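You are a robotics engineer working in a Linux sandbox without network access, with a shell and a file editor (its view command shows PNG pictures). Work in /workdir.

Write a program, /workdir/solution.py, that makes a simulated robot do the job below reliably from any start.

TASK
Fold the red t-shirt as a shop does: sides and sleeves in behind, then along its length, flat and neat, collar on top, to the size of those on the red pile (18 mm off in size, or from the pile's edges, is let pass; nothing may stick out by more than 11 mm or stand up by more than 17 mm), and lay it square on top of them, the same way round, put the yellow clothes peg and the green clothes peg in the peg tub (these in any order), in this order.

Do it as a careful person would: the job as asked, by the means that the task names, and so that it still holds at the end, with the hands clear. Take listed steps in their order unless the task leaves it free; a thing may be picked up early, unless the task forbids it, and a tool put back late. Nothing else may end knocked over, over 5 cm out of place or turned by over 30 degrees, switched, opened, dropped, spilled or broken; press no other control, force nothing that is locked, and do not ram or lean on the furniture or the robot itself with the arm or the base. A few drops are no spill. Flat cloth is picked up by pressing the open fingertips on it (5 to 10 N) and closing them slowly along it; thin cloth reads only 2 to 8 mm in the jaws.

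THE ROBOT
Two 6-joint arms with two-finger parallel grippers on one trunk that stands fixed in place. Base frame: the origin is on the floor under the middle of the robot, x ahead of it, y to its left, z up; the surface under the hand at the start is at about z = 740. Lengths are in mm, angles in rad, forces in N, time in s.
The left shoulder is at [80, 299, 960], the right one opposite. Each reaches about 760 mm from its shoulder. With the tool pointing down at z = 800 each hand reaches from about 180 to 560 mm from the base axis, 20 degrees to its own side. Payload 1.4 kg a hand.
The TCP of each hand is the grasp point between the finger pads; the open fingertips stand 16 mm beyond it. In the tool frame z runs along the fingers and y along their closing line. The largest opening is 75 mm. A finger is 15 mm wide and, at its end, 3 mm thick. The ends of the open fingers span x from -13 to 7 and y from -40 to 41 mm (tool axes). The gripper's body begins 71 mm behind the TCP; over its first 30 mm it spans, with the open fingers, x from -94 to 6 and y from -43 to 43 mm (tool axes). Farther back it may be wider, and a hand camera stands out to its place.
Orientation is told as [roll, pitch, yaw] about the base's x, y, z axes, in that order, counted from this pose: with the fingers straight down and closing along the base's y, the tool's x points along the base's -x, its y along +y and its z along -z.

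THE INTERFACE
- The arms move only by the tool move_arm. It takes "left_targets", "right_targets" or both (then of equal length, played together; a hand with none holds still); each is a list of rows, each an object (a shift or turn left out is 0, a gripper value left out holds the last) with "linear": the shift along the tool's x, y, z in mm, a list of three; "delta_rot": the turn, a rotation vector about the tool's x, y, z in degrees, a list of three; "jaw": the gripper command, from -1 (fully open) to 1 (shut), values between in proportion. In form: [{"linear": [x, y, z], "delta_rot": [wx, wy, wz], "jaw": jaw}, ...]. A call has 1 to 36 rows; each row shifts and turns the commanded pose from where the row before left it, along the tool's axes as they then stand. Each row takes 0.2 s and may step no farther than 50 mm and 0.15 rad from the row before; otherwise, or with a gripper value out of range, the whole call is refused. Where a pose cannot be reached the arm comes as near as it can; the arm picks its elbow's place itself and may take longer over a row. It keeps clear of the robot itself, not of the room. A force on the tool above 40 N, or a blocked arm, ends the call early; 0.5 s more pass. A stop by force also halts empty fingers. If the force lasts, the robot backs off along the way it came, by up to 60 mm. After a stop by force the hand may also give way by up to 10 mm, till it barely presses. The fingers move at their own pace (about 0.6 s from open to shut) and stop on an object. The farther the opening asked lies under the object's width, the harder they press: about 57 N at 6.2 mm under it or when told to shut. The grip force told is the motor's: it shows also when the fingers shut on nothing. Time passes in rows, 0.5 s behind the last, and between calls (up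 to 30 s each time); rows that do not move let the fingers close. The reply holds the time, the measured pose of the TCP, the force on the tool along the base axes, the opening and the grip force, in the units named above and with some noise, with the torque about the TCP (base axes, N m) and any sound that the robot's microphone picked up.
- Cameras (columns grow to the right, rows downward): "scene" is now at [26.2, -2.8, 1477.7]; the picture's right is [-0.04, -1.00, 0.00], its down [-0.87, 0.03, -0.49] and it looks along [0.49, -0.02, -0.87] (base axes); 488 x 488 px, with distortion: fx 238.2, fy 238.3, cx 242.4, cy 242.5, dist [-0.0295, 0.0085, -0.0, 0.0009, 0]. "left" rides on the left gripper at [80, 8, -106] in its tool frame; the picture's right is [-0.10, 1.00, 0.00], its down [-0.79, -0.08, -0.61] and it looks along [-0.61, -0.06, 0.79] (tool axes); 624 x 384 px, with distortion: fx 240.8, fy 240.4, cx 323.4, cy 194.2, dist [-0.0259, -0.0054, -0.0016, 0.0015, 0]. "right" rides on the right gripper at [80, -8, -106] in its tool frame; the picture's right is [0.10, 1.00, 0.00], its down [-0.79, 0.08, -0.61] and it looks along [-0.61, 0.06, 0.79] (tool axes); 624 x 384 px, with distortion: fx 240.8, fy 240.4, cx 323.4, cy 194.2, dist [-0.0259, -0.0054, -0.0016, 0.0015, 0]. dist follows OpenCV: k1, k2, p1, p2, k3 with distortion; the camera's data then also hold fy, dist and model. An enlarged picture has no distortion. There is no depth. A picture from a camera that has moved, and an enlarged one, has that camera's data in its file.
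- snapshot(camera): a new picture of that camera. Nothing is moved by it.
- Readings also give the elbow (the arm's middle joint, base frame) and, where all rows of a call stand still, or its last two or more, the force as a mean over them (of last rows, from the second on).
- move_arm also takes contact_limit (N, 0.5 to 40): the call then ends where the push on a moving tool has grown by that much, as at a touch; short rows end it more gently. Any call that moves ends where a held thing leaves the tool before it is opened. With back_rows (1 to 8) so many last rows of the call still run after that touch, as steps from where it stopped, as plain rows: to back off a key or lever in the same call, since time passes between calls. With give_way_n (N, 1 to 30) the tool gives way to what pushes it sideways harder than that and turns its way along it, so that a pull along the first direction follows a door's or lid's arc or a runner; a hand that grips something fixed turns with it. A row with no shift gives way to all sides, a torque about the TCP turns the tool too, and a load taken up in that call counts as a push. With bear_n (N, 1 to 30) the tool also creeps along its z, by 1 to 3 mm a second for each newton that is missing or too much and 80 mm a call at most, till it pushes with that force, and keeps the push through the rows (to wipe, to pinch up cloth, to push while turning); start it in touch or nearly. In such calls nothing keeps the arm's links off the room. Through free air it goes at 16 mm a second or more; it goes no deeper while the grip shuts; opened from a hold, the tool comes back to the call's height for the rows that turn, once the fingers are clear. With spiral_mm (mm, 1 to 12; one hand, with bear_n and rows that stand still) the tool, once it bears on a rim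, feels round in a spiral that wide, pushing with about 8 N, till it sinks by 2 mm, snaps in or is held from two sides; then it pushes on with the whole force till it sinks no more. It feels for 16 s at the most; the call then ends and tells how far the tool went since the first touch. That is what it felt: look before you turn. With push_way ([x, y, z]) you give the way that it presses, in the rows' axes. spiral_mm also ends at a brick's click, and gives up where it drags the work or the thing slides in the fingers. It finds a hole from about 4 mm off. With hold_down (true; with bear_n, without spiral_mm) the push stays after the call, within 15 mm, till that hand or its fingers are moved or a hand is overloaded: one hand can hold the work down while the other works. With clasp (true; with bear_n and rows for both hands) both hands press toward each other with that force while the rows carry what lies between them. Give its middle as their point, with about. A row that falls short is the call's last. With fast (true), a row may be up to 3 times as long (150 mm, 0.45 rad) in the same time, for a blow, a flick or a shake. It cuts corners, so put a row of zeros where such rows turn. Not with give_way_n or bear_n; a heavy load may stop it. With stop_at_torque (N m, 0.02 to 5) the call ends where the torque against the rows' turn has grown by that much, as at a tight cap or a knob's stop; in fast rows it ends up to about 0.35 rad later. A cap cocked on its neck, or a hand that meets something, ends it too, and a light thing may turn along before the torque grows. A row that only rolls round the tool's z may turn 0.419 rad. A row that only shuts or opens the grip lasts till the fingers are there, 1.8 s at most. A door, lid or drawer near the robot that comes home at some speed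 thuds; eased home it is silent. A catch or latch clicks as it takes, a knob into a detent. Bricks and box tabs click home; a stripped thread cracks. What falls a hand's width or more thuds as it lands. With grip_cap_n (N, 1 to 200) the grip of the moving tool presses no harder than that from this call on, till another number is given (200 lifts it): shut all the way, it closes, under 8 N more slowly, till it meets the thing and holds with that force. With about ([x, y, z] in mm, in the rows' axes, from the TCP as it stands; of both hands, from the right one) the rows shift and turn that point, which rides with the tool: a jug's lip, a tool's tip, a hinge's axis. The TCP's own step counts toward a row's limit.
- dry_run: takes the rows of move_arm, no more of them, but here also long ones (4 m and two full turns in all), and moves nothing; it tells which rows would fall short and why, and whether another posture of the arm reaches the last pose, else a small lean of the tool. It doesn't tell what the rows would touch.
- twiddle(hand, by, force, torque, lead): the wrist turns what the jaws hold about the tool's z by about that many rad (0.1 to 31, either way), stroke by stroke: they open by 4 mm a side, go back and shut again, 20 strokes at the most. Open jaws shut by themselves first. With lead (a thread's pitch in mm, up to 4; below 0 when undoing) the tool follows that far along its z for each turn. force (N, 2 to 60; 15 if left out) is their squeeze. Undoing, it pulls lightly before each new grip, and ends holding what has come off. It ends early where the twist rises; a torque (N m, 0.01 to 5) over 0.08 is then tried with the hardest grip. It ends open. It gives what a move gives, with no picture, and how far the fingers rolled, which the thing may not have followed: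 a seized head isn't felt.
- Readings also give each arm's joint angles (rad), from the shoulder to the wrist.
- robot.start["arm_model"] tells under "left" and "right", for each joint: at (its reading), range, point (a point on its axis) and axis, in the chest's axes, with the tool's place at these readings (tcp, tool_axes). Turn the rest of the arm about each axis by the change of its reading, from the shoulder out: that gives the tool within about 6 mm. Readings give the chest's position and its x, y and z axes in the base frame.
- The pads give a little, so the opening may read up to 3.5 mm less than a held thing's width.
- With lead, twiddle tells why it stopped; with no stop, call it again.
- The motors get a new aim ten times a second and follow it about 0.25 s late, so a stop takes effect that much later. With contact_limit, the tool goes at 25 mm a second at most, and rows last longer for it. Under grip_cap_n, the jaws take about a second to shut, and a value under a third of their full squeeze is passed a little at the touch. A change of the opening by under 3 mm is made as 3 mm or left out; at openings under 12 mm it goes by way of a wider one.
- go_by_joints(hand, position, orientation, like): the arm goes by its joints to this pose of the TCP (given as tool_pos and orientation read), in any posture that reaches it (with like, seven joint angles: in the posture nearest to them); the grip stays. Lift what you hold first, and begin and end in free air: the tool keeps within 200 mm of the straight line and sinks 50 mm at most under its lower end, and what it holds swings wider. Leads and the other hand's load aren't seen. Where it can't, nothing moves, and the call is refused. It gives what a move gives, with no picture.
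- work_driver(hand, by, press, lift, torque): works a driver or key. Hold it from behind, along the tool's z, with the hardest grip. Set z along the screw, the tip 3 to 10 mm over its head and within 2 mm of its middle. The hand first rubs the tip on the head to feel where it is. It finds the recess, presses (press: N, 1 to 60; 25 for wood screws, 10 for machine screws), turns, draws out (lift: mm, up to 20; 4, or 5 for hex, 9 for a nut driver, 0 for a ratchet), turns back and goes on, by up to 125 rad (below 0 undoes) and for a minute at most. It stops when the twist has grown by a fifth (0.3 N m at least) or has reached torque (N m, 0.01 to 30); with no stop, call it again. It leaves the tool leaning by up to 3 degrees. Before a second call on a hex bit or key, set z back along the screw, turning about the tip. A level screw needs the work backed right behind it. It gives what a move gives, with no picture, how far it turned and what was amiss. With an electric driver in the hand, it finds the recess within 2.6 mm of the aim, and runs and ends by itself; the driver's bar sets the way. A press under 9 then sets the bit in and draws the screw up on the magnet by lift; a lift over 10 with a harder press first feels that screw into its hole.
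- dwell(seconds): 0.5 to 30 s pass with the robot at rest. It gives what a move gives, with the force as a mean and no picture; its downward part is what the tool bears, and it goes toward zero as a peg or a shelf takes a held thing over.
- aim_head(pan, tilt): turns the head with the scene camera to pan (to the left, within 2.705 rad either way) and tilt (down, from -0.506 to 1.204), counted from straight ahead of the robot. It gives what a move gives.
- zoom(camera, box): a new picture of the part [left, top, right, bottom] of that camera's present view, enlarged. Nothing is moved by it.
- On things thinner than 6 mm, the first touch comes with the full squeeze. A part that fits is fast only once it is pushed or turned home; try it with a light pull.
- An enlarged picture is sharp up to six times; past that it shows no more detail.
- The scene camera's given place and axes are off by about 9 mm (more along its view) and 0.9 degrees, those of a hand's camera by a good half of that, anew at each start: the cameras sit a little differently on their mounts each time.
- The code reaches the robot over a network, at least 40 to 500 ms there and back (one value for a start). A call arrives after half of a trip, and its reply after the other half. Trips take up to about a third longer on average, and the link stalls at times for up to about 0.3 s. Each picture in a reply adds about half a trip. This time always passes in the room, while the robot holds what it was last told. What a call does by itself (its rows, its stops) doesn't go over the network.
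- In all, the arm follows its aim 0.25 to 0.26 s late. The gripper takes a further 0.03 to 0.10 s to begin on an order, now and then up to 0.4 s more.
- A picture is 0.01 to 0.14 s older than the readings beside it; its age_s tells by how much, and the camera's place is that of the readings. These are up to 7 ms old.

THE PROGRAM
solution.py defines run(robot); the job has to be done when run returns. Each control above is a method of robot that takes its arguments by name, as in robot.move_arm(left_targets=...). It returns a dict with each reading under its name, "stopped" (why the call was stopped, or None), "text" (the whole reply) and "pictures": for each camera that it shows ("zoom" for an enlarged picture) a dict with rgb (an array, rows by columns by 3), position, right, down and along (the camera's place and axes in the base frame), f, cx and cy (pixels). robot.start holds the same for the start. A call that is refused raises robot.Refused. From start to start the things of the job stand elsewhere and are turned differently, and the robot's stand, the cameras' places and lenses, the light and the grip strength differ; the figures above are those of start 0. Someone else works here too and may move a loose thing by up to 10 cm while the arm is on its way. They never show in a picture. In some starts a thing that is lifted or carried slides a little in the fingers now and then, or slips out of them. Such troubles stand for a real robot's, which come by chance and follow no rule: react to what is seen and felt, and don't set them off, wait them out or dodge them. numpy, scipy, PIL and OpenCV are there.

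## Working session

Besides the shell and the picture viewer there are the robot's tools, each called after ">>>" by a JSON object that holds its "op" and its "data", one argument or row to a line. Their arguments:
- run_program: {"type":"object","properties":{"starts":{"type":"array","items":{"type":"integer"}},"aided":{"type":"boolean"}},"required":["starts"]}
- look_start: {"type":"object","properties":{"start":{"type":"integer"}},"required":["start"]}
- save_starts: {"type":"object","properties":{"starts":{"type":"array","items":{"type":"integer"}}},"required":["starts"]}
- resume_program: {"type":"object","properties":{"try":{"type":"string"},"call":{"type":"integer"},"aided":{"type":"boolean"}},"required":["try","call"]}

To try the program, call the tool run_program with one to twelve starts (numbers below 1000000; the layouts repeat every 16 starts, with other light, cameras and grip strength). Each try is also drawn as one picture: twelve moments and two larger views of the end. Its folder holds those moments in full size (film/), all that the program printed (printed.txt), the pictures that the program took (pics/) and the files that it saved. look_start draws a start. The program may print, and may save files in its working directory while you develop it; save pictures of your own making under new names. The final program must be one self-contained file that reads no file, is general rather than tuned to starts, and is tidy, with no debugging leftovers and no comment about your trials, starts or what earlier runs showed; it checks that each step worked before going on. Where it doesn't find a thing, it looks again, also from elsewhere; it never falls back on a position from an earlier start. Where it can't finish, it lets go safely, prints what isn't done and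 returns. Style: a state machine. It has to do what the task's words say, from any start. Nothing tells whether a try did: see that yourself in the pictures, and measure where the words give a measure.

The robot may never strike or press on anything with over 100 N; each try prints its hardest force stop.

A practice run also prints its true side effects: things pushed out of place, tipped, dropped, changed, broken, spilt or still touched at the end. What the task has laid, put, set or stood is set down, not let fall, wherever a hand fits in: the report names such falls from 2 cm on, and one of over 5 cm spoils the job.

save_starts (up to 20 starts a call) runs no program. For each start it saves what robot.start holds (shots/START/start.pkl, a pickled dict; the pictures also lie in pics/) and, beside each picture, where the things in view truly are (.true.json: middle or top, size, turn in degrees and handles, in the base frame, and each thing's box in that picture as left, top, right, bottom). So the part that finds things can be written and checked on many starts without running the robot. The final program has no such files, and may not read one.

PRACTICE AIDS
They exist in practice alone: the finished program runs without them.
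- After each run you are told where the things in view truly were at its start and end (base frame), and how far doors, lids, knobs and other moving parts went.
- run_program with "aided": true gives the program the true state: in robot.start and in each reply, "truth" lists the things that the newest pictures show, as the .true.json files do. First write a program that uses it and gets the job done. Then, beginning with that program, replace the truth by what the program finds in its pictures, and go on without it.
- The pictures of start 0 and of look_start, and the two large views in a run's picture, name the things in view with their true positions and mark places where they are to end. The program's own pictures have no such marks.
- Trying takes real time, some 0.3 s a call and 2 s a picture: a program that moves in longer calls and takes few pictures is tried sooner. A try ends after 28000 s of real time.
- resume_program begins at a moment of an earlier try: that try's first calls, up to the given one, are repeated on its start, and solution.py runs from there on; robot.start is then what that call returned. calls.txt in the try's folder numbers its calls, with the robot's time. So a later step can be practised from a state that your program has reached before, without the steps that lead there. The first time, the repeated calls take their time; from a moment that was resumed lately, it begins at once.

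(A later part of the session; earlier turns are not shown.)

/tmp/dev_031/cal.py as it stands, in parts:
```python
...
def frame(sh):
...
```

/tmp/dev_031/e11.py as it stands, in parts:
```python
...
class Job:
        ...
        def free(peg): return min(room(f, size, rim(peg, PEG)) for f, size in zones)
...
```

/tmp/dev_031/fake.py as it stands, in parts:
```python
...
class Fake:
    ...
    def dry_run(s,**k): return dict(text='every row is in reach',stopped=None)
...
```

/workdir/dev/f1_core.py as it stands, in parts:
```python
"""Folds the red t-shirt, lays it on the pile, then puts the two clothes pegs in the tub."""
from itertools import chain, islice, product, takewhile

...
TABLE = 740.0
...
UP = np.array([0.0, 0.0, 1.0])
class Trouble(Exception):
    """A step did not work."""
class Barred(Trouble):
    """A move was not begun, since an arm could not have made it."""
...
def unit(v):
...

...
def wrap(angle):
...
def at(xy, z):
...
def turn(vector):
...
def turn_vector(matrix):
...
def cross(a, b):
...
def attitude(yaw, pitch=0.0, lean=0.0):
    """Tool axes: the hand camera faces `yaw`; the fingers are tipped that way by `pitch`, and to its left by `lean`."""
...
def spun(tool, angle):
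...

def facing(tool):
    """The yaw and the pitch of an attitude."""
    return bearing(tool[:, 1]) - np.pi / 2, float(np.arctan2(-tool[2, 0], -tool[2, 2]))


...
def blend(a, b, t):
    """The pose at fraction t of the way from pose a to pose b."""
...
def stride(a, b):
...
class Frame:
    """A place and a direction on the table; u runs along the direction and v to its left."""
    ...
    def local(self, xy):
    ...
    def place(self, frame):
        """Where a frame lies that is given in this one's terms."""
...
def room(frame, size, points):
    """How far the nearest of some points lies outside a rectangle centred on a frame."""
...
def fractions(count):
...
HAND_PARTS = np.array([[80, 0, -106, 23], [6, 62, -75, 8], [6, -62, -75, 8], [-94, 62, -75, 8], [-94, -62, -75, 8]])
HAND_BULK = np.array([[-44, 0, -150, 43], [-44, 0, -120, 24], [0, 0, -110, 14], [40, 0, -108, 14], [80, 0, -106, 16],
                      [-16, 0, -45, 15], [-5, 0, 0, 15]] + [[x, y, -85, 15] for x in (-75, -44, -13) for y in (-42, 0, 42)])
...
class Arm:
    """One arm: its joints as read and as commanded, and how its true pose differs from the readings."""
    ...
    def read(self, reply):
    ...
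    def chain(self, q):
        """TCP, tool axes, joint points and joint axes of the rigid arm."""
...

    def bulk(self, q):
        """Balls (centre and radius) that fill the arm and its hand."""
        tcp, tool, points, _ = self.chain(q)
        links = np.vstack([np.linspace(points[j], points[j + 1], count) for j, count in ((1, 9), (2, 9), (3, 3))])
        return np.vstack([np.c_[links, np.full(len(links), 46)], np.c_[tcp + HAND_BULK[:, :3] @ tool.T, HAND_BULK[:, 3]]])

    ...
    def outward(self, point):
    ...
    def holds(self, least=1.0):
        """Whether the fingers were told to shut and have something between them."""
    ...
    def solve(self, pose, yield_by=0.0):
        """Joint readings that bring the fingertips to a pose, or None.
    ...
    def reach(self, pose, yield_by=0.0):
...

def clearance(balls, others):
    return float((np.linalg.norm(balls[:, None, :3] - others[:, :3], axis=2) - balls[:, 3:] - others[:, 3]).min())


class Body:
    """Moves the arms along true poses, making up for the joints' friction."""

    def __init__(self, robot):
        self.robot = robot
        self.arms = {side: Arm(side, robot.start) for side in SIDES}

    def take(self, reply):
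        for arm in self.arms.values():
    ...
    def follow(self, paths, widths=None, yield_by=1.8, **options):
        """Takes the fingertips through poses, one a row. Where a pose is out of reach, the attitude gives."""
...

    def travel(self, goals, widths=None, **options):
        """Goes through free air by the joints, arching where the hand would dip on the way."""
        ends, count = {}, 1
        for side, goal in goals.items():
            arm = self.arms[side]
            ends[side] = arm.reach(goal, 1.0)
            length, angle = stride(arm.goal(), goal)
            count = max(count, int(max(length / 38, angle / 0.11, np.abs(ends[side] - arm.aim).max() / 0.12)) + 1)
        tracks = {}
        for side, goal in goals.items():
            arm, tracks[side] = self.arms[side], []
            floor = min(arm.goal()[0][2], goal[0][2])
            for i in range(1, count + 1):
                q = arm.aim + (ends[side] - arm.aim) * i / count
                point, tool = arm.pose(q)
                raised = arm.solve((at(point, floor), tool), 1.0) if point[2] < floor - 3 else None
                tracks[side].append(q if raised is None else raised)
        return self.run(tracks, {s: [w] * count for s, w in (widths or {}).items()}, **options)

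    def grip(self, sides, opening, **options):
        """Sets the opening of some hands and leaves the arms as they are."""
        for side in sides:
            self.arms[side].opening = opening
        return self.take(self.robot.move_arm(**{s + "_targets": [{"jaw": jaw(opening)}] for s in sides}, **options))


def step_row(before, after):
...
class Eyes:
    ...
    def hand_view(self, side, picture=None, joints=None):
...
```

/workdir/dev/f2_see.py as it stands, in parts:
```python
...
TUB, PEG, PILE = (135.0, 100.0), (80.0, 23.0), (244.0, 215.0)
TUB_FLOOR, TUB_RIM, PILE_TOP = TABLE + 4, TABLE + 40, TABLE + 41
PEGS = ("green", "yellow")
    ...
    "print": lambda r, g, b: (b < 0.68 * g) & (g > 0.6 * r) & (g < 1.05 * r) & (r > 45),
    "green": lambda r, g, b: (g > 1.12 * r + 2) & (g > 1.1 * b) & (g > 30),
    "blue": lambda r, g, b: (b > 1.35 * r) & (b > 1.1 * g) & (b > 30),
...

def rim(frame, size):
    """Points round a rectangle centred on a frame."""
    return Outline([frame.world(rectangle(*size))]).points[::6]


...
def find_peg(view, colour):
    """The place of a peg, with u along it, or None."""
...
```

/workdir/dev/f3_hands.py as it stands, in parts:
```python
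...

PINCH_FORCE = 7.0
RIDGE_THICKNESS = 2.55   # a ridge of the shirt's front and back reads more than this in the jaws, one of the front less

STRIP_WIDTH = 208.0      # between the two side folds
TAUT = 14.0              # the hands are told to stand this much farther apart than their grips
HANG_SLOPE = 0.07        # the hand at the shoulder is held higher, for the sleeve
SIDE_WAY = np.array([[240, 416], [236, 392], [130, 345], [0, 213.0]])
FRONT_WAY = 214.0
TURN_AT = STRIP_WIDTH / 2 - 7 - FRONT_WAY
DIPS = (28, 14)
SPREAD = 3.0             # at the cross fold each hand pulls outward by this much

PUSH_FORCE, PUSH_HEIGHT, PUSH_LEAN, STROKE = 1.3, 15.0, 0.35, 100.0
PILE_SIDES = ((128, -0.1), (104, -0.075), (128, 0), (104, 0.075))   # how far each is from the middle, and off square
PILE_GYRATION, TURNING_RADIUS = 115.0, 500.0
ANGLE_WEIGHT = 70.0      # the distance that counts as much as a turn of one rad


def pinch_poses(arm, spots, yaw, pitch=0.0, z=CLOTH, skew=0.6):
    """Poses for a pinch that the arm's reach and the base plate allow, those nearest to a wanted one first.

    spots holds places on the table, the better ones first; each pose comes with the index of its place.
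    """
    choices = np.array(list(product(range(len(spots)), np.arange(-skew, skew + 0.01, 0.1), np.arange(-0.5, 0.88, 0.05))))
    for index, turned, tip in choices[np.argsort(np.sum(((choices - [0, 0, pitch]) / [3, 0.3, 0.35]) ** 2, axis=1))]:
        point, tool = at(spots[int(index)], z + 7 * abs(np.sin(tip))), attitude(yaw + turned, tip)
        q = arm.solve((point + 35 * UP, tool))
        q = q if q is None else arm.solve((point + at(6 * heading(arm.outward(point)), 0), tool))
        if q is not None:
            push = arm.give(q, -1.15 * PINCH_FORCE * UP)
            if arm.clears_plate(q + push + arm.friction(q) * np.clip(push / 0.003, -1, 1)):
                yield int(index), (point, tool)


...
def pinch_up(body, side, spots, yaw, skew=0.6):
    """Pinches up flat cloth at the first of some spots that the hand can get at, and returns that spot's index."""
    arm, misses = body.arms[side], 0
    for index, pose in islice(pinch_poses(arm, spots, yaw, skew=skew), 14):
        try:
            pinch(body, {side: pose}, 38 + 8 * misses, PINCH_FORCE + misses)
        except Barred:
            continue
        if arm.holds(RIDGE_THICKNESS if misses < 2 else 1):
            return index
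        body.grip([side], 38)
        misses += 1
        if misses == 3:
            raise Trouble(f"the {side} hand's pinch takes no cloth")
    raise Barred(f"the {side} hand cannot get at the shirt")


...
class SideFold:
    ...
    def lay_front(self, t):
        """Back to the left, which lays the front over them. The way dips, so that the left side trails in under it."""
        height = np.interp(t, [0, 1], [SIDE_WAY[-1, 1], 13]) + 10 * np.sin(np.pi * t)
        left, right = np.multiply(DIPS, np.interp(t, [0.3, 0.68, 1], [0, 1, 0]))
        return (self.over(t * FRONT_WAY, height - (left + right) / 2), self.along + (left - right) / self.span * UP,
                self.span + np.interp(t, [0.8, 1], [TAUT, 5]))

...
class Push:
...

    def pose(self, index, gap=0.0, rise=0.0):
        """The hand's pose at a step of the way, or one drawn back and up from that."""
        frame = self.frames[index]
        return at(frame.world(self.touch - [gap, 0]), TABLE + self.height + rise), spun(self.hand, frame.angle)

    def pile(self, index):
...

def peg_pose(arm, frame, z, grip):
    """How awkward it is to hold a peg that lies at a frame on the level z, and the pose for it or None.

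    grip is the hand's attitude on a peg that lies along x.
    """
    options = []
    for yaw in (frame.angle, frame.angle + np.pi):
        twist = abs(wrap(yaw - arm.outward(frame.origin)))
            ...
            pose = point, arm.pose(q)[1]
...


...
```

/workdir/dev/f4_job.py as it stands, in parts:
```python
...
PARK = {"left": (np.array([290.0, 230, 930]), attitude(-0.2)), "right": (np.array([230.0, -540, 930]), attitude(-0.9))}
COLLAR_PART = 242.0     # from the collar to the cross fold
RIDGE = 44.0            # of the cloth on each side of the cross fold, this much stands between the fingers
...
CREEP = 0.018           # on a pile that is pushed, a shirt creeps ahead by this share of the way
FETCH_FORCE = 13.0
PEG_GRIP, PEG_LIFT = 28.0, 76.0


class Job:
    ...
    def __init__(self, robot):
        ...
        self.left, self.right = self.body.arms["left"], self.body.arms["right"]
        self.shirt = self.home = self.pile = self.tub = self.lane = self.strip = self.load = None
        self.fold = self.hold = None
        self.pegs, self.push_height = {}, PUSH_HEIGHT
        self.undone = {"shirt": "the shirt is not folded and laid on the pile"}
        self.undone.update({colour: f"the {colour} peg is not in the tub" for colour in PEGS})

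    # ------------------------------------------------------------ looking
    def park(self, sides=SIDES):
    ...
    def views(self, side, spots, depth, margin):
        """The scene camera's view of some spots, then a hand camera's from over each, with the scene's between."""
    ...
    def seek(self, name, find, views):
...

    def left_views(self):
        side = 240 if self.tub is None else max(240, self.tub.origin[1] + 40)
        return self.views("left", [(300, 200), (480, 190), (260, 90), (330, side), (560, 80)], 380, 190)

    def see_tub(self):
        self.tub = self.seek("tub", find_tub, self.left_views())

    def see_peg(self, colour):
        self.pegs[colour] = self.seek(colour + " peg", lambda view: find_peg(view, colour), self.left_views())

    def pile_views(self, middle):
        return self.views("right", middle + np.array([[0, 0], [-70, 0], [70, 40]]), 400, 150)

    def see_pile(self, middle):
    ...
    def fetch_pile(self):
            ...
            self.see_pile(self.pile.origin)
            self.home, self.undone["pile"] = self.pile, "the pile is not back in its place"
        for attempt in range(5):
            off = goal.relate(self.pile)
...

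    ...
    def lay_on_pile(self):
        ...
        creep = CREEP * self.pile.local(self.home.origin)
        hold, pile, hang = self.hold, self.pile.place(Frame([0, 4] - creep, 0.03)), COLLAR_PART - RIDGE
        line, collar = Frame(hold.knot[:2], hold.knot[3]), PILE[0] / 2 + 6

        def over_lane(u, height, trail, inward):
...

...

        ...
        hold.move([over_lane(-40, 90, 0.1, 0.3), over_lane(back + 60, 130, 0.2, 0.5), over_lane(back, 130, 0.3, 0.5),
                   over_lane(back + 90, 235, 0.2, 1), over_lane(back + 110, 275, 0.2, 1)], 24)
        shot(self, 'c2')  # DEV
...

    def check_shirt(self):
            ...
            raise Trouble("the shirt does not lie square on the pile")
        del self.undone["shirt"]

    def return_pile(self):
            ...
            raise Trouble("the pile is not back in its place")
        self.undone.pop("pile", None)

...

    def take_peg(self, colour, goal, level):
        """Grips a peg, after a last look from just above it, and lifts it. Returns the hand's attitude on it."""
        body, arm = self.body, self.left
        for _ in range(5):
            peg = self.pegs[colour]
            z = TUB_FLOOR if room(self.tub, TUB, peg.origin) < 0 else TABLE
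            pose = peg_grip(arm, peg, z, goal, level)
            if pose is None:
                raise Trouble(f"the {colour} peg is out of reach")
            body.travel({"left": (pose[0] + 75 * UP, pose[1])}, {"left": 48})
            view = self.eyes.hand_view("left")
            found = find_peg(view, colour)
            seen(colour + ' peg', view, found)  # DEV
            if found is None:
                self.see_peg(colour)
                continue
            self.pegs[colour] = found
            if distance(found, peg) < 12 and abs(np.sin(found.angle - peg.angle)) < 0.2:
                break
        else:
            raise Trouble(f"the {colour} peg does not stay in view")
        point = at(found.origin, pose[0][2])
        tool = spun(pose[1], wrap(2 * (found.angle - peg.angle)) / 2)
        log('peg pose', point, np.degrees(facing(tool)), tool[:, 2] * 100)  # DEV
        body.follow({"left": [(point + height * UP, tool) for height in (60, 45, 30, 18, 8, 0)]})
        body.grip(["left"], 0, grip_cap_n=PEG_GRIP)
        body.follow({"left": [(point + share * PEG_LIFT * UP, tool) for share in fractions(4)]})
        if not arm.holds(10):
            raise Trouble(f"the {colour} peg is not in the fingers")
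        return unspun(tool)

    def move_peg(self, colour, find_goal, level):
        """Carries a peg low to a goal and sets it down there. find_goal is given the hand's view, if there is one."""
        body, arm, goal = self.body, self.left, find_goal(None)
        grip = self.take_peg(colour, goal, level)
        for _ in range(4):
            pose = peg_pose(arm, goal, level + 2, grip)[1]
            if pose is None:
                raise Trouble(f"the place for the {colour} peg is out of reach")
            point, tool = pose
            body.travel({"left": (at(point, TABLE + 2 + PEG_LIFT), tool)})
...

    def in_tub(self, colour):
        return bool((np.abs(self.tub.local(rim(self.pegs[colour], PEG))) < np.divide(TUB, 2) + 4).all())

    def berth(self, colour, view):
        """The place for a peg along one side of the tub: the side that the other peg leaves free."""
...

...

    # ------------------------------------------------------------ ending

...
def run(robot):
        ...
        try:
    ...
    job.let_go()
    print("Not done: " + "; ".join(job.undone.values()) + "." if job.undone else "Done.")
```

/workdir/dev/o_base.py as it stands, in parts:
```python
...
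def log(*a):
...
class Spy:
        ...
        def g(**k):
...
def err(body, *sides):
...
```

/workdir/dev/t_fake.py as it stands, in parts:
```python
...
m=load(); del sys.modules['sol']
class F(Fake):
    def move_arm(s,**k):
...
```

```bash
cd /workdir/dev; mkdir -p old/v039; cp f?_*.py old/v039/; python3 - <<'E'
import re
def sub(f,a,b):
    t=open(f).read(); assert t.count(a)==1,(f,a,t.count(a)); open(f,'w').write(t.replace(a,b))
def cut(f,a,b,new=''):
    t=open(f).read(); i=t.index(a); j=t.index(b,i) if b else len(t); open(f,'w').write(t[:i]+new+t[j:]); return t[i:j]
# ---- core
cut('f1_core.py','HAND_BULK =','TURNS =')
cut('f1_core.py','    def bulk(self, q):','    def pose(self')
cut('f1_core.py','def clearance(','class Body')
cut('f1_core.py','    def travel(self','    def grip(self','''    def route(self, goals):
        """Joint tracks through free air, which arch where a hand would dip on the way."""
        ends, count = {}, 1
        for side, goal in goals.items():
            arm = self.arms[side]
            ends[side] = arm.reach(goal, 1.0)
            length, angle = stride(arm.goal(), goal)
            count = max(count, int(max(length / 38, angle / 0.11, np.abs(ends[side] - arm.aim).max() / 0.12)) + 1)
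        tracks = {}
        for side, goal in goals.items():
            arm, tracks[side] = self.arms[side], []
            floor = min(arm.goal()[0][2], goal[0][2])
            for share in fractions(count):
                q = arm.aim + (ends[side] - arm.aim) * share
                point, tool = arm.pose(q)
                raised = arm.solve((at(point, floor), tool), 1.0) if point[2] < floor - 3 else None
                tracks[side].append(q if raised is None else raised)
        return tracks

    def travel(self, goals, widths=None, **options):
        tracks = self.route(goals)
        return self.run(tracks, {s: [w] * len(tracks[s]) for s, w in (widths or {}).items()}, **options)

    def allows(self, side, above, below):
        """Whether the robot would take a hand through free air to one pose, and from there to another."""
        arm = self.arms[side]
        try:
            track = self.route({side: above})[side][::-2][::-1] + [arm.reach(below, 0.3)]
        except Barred:
            return False
        poses = [arm.command] + [arm.chain(q)[:2] for q in track]
        rows = [step_row(before, after) for before, after in zip(poses, poses[1:])]
        return "fall short" not in self.robot.dry_run(**{side + "_targets": rows})["text"]

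''')
sub('f1_core.py','''def facing(tool):''','''def upright(tool, slack):
    """The tool, tipped back till its fingers point down to within an angle."""
    axis = cross(tool[:, 2], -UP)
    tilt = np.arccos(np.clip(-tool[2, 2], -1, 1))
    return turn(unit(axis) * (tilt - slack)) @ tool if tilt > slack else tool


def facing(tool):''')
# ---- see
sub('f2_see.py','(g > 1.12 * r + 2) &','(g > 1.22 * tint(r, g) * r + 2) &')
sub('f2_see.py','''def rim(frame, size):''','''def tint(r, g):
    """The ratio of green to red on the pale parts of a picture."""
    pale = (g > 0.8 * r) & (g > 80)
    return float(np.median(g[pale] / (r[pale] + 1))) if pale.any() else 1.0


def rim(frame, size):''')
# ---- hands
cut('f3_hands.py','PINCH_FORCE = 7.0','def pinch_poses','''PINCH_FORCE = 7.0
# A ridge of the shirt's front and back reads more than this in the jaws; at the open hem the front may come alone.
RIDGE_THICKNESS = {"left": 2.65, "right": 2.45}

STRIP_WIDTH = 208.0      # between the two side folds
TAUT = 14.0              # the hands are told to stand this much farther apart than their grips
HANG_SLOPE = 0.07        # the hand at the shoulder is held higher, for the sleeve
SIDE_WAY = np.array([[247, 416], [243, 392], [137, 347], [0, 220.0]])   # from the turning point, and over the table
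FRONT_WAY = 221.0        # from the turning point back to the left fold
FRONT_DIPS = (28, 14)    # of the left and the right hand on that way
TURN_AT = STRIP_WIDTH / 2 - 7 - FRONT_WAY
SPREAD = 3.0             # at the cross fold each hand pulls outward by this much

PUSH_FORCE, PUSH_HEIGHT, PUSH_LEAN, STROKE = 1.3, 15.0, 0.35, 100.0
PILE_SIDES = ((128, -0.1), (104, -0.075), (128, 0), (104, 0.075))   # how far each is from the middle, and off square
PILE_GYRATION, TURNING_RADIUS = 115.0, 500.0
ANGLE_WEIGHT = 70.0      # the distance that counts as much as a turn of one rad

PEG_GRIP, PEG_LIFT = 28.0, 76.0
TUB_TILT = 0.28          # a hand that is tipped farther than this meets the tub's rim


''')
sub('f3_hands.py','RIDGE_THICKNESS if','RIDGE_THICKNESS[side] if')
sub('f3_hands.py','np.multiply(DIPS,','np.multiply(FRONT_DIPS,')
cut('f3_hands.py','def peg_pose(',None,'''def peg_poses(arm, frame, z, grip):
    """The poses for holding a peg that lies at a frame on the level z, each after how awkward it is.

    grip is the hand's attitude on a peg that lies along x.
    """
    for yaw in (frame.angle, frame.angle + np.pi):
        twist = abs(wrap(yaw - arm.outward(frame.origin)))
        point, tool = at(frame.origin, z + 6 * abs(grip[2, 0])), spun(grip, yaw)
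        q = arm.solve((point - [8, 0, 2], tool), 0.55) if twist < 2.0 else None
        if q is not None and arm.solve((point + PEG_LIFT * UP, arm.pose(q)[1]), 0.3) is not None:
            pose = point, arm.pose(q)[1]
            yield stride((point, tool), pose)[1] + 0.05 * twist + 0.03 * stride(arm.goal(), pose)[1], pose


def unspun(tool):
    return spun(tool, -facing(tool)[0])


def peg_rest(arm, goal, level, grip):
    """How awkward it is to set a peg down at a goal, and the pose for that or None."""
    eased = upright(grip, TUB_TILT)
    cost, pose = min(peg_poses(arm, goal, level, eased), key=lambda option: option[0], default=(9, None))
    return cost + np.linalg.norm(turn_vector(grip.T @ eased)), pose


def peg_grip(body, peg, z, goal, level):
    """The pose in which the left hand best takes a peg on the level z, to set it down at a goal."""
    arm, options, barred = body.arms["left"], [], []
    for pitch, lean in product(np.arange(-0.5, 0.51, 0.125), (0, -0.25, 0.25)):
        for cost, pose in peg_poses(arm, peg, z, attitude(0, pitch, lean)):
            cost = 0.3 * abs(pitch) + 2 * (abs(lean) + cost) + peg_rest(arm, goal, level, unspun(pose[1]))[0]
            options.append((cost, pose))
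    for _, (point, tool) in sorted(options, key=lambda option: option[0]):
        if all(stride((point, tool), other)[1] > 0.1 for other in barred):
            if body.allows("left", (point + PEG_LIFT * UP, tool), (point - [5, 0, 5], tool)):
                return point, tool
            barred.append((point, tool))
    raise Barred("the hand cannot get at the peg")
''')
# ---- job
sub('f4_job.py','PEG_GRIP, PEG_LIFT = 28.0, 76.0\n','')
sub('f4_job.py','COLLAR_PART = 242.0','COLLAR_PART = 250.0')
sub('f4_job.py','self.pile.place(Frame([0, 4] - creep, 0.03))','self.pile.place(Frame(-creep, 0.03))')
sub('f4_job.py','PILE[0] / 2 + 6','PILE[0] / 2 + 10')
sub('f4_job.py','over_lane(back + 110, 275, 0.2, 1)','over_lane(back + 110, 281, 0.2, 1)')
cut('f4_job.py','    def left_views(self):','    def pile_views','''    def left_views(self):
        side = 240 if self.tub is None else max(240, self.tub.origin[1] + 40)
        if self.left.goal()[0][2] < TABLE + 130:
            yield self.eyes.hand_view("left")
        yield from self.views("left", [(300, 200), (480, 190), (260, 90), (330, side), (560, 80)], 380, 190)

    def see_tub(self):
        self.tub = self.seek("tub", find_tub, self.left_views())

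    def see_peg(self, colour):
        self.pegs[colour] = self.seek(colour + " peg", lambda view: find_peg(view, colour), self.left_views())

''')
cut('f4_job.py','    def take_peg(self','    def in_tub(self','''    def take_peg(self, colour, goal, level):
        """Grips a peg, after a last look from just above it, and lifts it. Returns the hand's attitude on it."""
        body, arm = self.body, self.left
        for attempt in range(6):
            peg = self.pegs[colour]
            point, tool = peg_grip(body, peg, TUB_FLOOR if room(self.tub, TUB, peg.origin) < 0 else TABLE, goal, level)
            above = point + PEG_LIFT * UP, tool
            if attempt and np.less(stride(arm.goal(), above), (14, 0.25)).all():
                break
            body.travel({"left": above}, {"left": 48})
            self.see_peg(colour)
        else:
            raise Trouble(f"the {colour} peg does not stay in view")
        log('peg pose', point, np.degrees(facing(tool)), tool[:, 2] * 100)  # DEV
        body.follow({"left": [(point + height * UP, tool) for height in (60, 45, 30, 18, 8, 0)]})
        err(body, "left")  # DEV
        body.grip(["left"], 0, grip_cap_n=PEG_GRIP)
        body.follow({"left": [(point + share * PEG_LIFT * UP, tool) for share in fractions(4)]})
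        if not arm.holds(10):
            raise Trouble(f"the {colour} peg is not in the fingers")
        return unspun(tool)

    def move_peg(self, colour, find_goal, level):
        """Carries a peg low to a goal and sets it down there. find_goal is told whether to look afresh."""
        body, arm, goal = self.body, self.left, find_goal(False)
        grip = self.take_peg(colour, goal, level)
        for attempt in range(5):
            pose = peg_rest(arm, goal, level + 2, grip)[1]
            if pose is None:
                raise Trouble(f"the place for the {colour} peg is out of reach")
            point, tool = pose
            above = at(point, TABLE + 2 + PEG_LIFT), tool
            if attempt and np.less(stride(arm.goal(), above), (12, 0.15)).all():
                break
            body.travel({"left": above})
            goal = find_goal(True)
            if not arm.holds(10):
                raise Trouble(f"the {colour} peg slipped out of the fingers")
        else:
            raise Trouble(f"the place for the {colour} peg does not stay in view")
        point = point + PEG[0] / 2 * abs((tool @ grip.T)[2, 0]) * UP
        body.follow({"left": [blend((point, tool), above, share) for share in (0.85, 0.66, 0.48, 0.3, 0.14, 0)]})
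        err(body, "left")  # DEV
        body.grip(["left"], arm.width + 13, grip_cap_n=200)
        body.follow({"left": [(point + height * UP, tool) for height in (12, 30, 55, 85)]})
        self.see_peg(colour)

''')
sub('f4_job.py','[blend((point, tool), above, share) for share in (0.85, 0.66, 0.48, 0.3, 0.14, 0)]','[(point + share * (above[0] - point), tool) for share in (0.85, 0.66, 0.48, 0.3, 0.14, 0)]')
cut('f4_job.py','    def berth(self','    # ------------------------------------------------------------ ending','''    def berth(self, colour, afresh):
        """The place for a peg along one side of the tub: the side that the other peg leaves free."""
        if afresh:
            self.see_tub()
        other = next(self.pegs[c] for c in PEGS if c != colour)
        away = other.origin if room(self.tub, TUB, other.origin) < 0 else self.left.base
        return self.tub.place(Frame((0, -np.copysign(16, self.tub.local(away)[1])), 0))

    def put_pegs(self):
        """Puts pegs in the tub till both are seen to lie there."""
        self.park()
        for moves in range(len(PEGS) + 1):
            self.see_tub()
            for colour in PEGS:
                self.see_peg(colour)
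                self.report(colour, not self.in_tub(colour))
            outside = [colour for colour in PEGS if colour in self.undone]
            if not outside:
                return
            if moves < len(PEGS):
                self.move_peg(outside[0], partial(self.berth, outside[0]), TUB_FLOOR)
        raise Trouble("a peg does not lie in the tub")

''')
sub('f4_job.py','''        self.undone = {"shirt": "the shirt is not folded and laid on the pile"}
        self.undone.update({colour: f"the {colour} peg is not in the tub" for colour in PEGS})
''','''        self.undone = {"shirt", *PEGS}

    def report(self, part, undone):
        (self.undone.add if undone else self.undone.discard)(part)
''')
sub('f4_job.py','''            self.home, self.undone["pile"] = self.pile, "the pile is not back in its place"
''','''            self.home = self.pile
            self.undone.add("pile")
''')
sub('f4_job.py','del self.undone["shirt"]','self.undone.discard("shirt")')
sub('f4_job.py','self.undone.pop("pile", None)','self.undone.discard("pile")')
sub('f4_job.py','''
    def report(self, part, undone):
        (self.undone.add if undone else self.undone.discard)(part)
''','')
sub('f4_job.py','''                self.report(colour, not self.in_tub(colour))
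            outside = [colour for colour in PEGS if colour in self.undone]
''','''            outside = [colour for colour in PEGS if not self.in_tub(colour)]
            self.undone = self.undone.difference(PEGS).union(outside)
''')
sub('f4_job.py','''FETCH_FORCE = 13.0
''','''FETCH_FORCE = 13.0
UNDONE = {"shirt": "the shirt is not folded and laid on the pile", "pile": "the pile is not back in its place",
          **{colour: f"the {colour} peg is not in the tub" for colour in PEGS}}
''')
sub('f4_job.py','''"; ".join(job.undone.values())''','''"; ".join(UNDONE[part] for part in sorted(job.undone))''')
sub('f1_core.py','from itertools import chain, islice, product, takewhile','from functools import partial\nfrom itertools import islice, product, takewhile')
t=open('t_fake.py').read()
t=t.replace("class F(Fake):","""HB = np.array([[-44, 0, -150, 43], [-44, 0, -120, 24], [0, 0, -110, 14], [40, 0, -108, 14], [80, 0, -106, 16],[-16, 0, -45, 15], [-5, 0, 0, 15]] + [[x, y, -85, 15] for x in (-75, -44, -13) for y in (-42, 0, 42)])
def bulk(self, q):
    tcp, tool, points, _ = self.chain(q)
    links = np.vstack([np.linspace(points[j], points[j + 1], count) for j, count in ((1, 9), (2, 9), (3, 3))])
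    return np.vstack([np.c_[links, np.full(len(links), 46)], np.c_[tcp + HB[:, :3] @ tool.T, HB[:, 3]]])
m.Arm.bulk=bulk
class F(Fake):""",1); open('t_fake.py','w').write(t)
E
grep -n "chain(\[" f*.py; cat o_plain.py fake.py; python3 mk.py o_plain; time python3 t_fake.py 6 9 10 5 12 14 2>&1 | cut -c1-160; grep "peg pose" /tmp/f/log.txt
```

```text
def setup(job): pass
"""kinematic stand-in to catch coding errors before a real run"""
import sys,pickle,numpy as np,importlib.util,os,json,glob
def load(path='/workdir/solution.py'):
    sp=importlib.util.spec_from_file_location('sol',path); m=importlib.util.module_from_spec(sp); sys.modules['sol']=m; sp.loader.exec_module(m); return m
class Fake:
    class Refused(Exception): pass
    def __init__(s,m,st):
        s.m=m; s.start=st; s.A={h:m.Arm(h,st) for h in m.SIDES}; s.cmd={h:s.A[h].command for h in s.A}; s.r={k:v for k,v in st.items() if k not in('arm_model','truth')}; s.r.update(text='',stopped=None,time_s=0.); s.trace=[]
    def move_arm(s,**k):
        n=0
        for h in s.A:
            rows=k.get(h+'_targets',[]); n=max(n,len(rows)); assert len(rows)<=36
            for row in rows:
                p,R=s.cmd[h]; d=np.array(row.get('linear',[0,0,0.])); w=np.radians(row.get('delta_rot',[0,0,0.]))
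                assert np.linalg.norm(d)<=50 and np.linalg.norm(w)<=0.15
                s.cmd[h]=p,R=p+R@d,R@s.m.turn(w)
                q=s.A[h].unchain(p+R@s.m.TIP,R[None])[0]
                s.r[h+'_joint angles']=list(np.r_[q[:2],0,q[2:]])
                if 'jaw' in row: s.r[h+'_width']=max(3,(1-row['jaw'])*37.5)
        s.r['time_s']+=0.2*n+0.5
        return dict(s.r)
    def dry_run(s,**k): return dict(text='every row is in reach',stopped=None)
    def __getattr__(s,name):
        def f(**k):
            r=dict(s.r); P=dict(s.start['pictures']); P['zoom']=P['scene']; r['pictures']=P; return r
        return f
6
   gap -2 left cam plate 5 8 take_peg:1603 move_peg:1614 put_pegs:1659
   gap 2 left cam plate 0 1 grip:435 take_peg:1605 move_peg:1614 put_pegs:1659
t 205.29999999999762 undone []
9
t 174.89999999999907 undone []
10
   gap 8 left cam plate 5 8 take_peg:1603 move_peg:1614 put_pegs:1659
t 201.2999999999978 undone []
5
t 235.79999999999623 undone []
12
t 235.79999999999623 undone []
14
t 174.69999999999908 undone []
peg pose [281.  74. 740.] [ 4. -0.] [  -0.   -0. -100.]
peg pose [217.  217.  740.7] [-1.  -7.2] [-12.5   0.2 -99.2]
peg pose [264.  244.  740.7] [26.  -7.2] [-11.2  -5.5 -99.2]
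peg pose [219.  344.  740.7] [67.  -7.2] [-27.5  -1.9 -96.1]
peg pose [301.  75. 740.] [-15.   0.] [   0.   -0. -100.]
peg pose [241.  176.  740.7] [33.  -7.2] [-10.4  -6.8 -99.2]
peg pose [391.  12. 740.] [-72.  -0.] [   0.    0. -100.]
peg pose [389.5  50.1 740. ] [ 0. -0.] [  -0.    0. -100.]
peg pose [337. 168. 740.] [67.  0.] [  -0.    0. -100.]
peg pose [440.  34. 740.] [-2.  0.] [   0.   -0. -100.]
peg pose [383. 126. 740.] [-0.  0.] [   0.   -0. -100.]
peg pose [299. 234. 740.] [-68.   0.] [   0.   -0. -100.]
peg pose [373. 141. 740.] [-29.  -0.] [  -0.    0. -100.]
peg pose [323. 427. 740.] [-7. -0.] [  -0.   -0. -100.]
real	0m32.998s
user	0m32.347s
sys	0m0.357s
```

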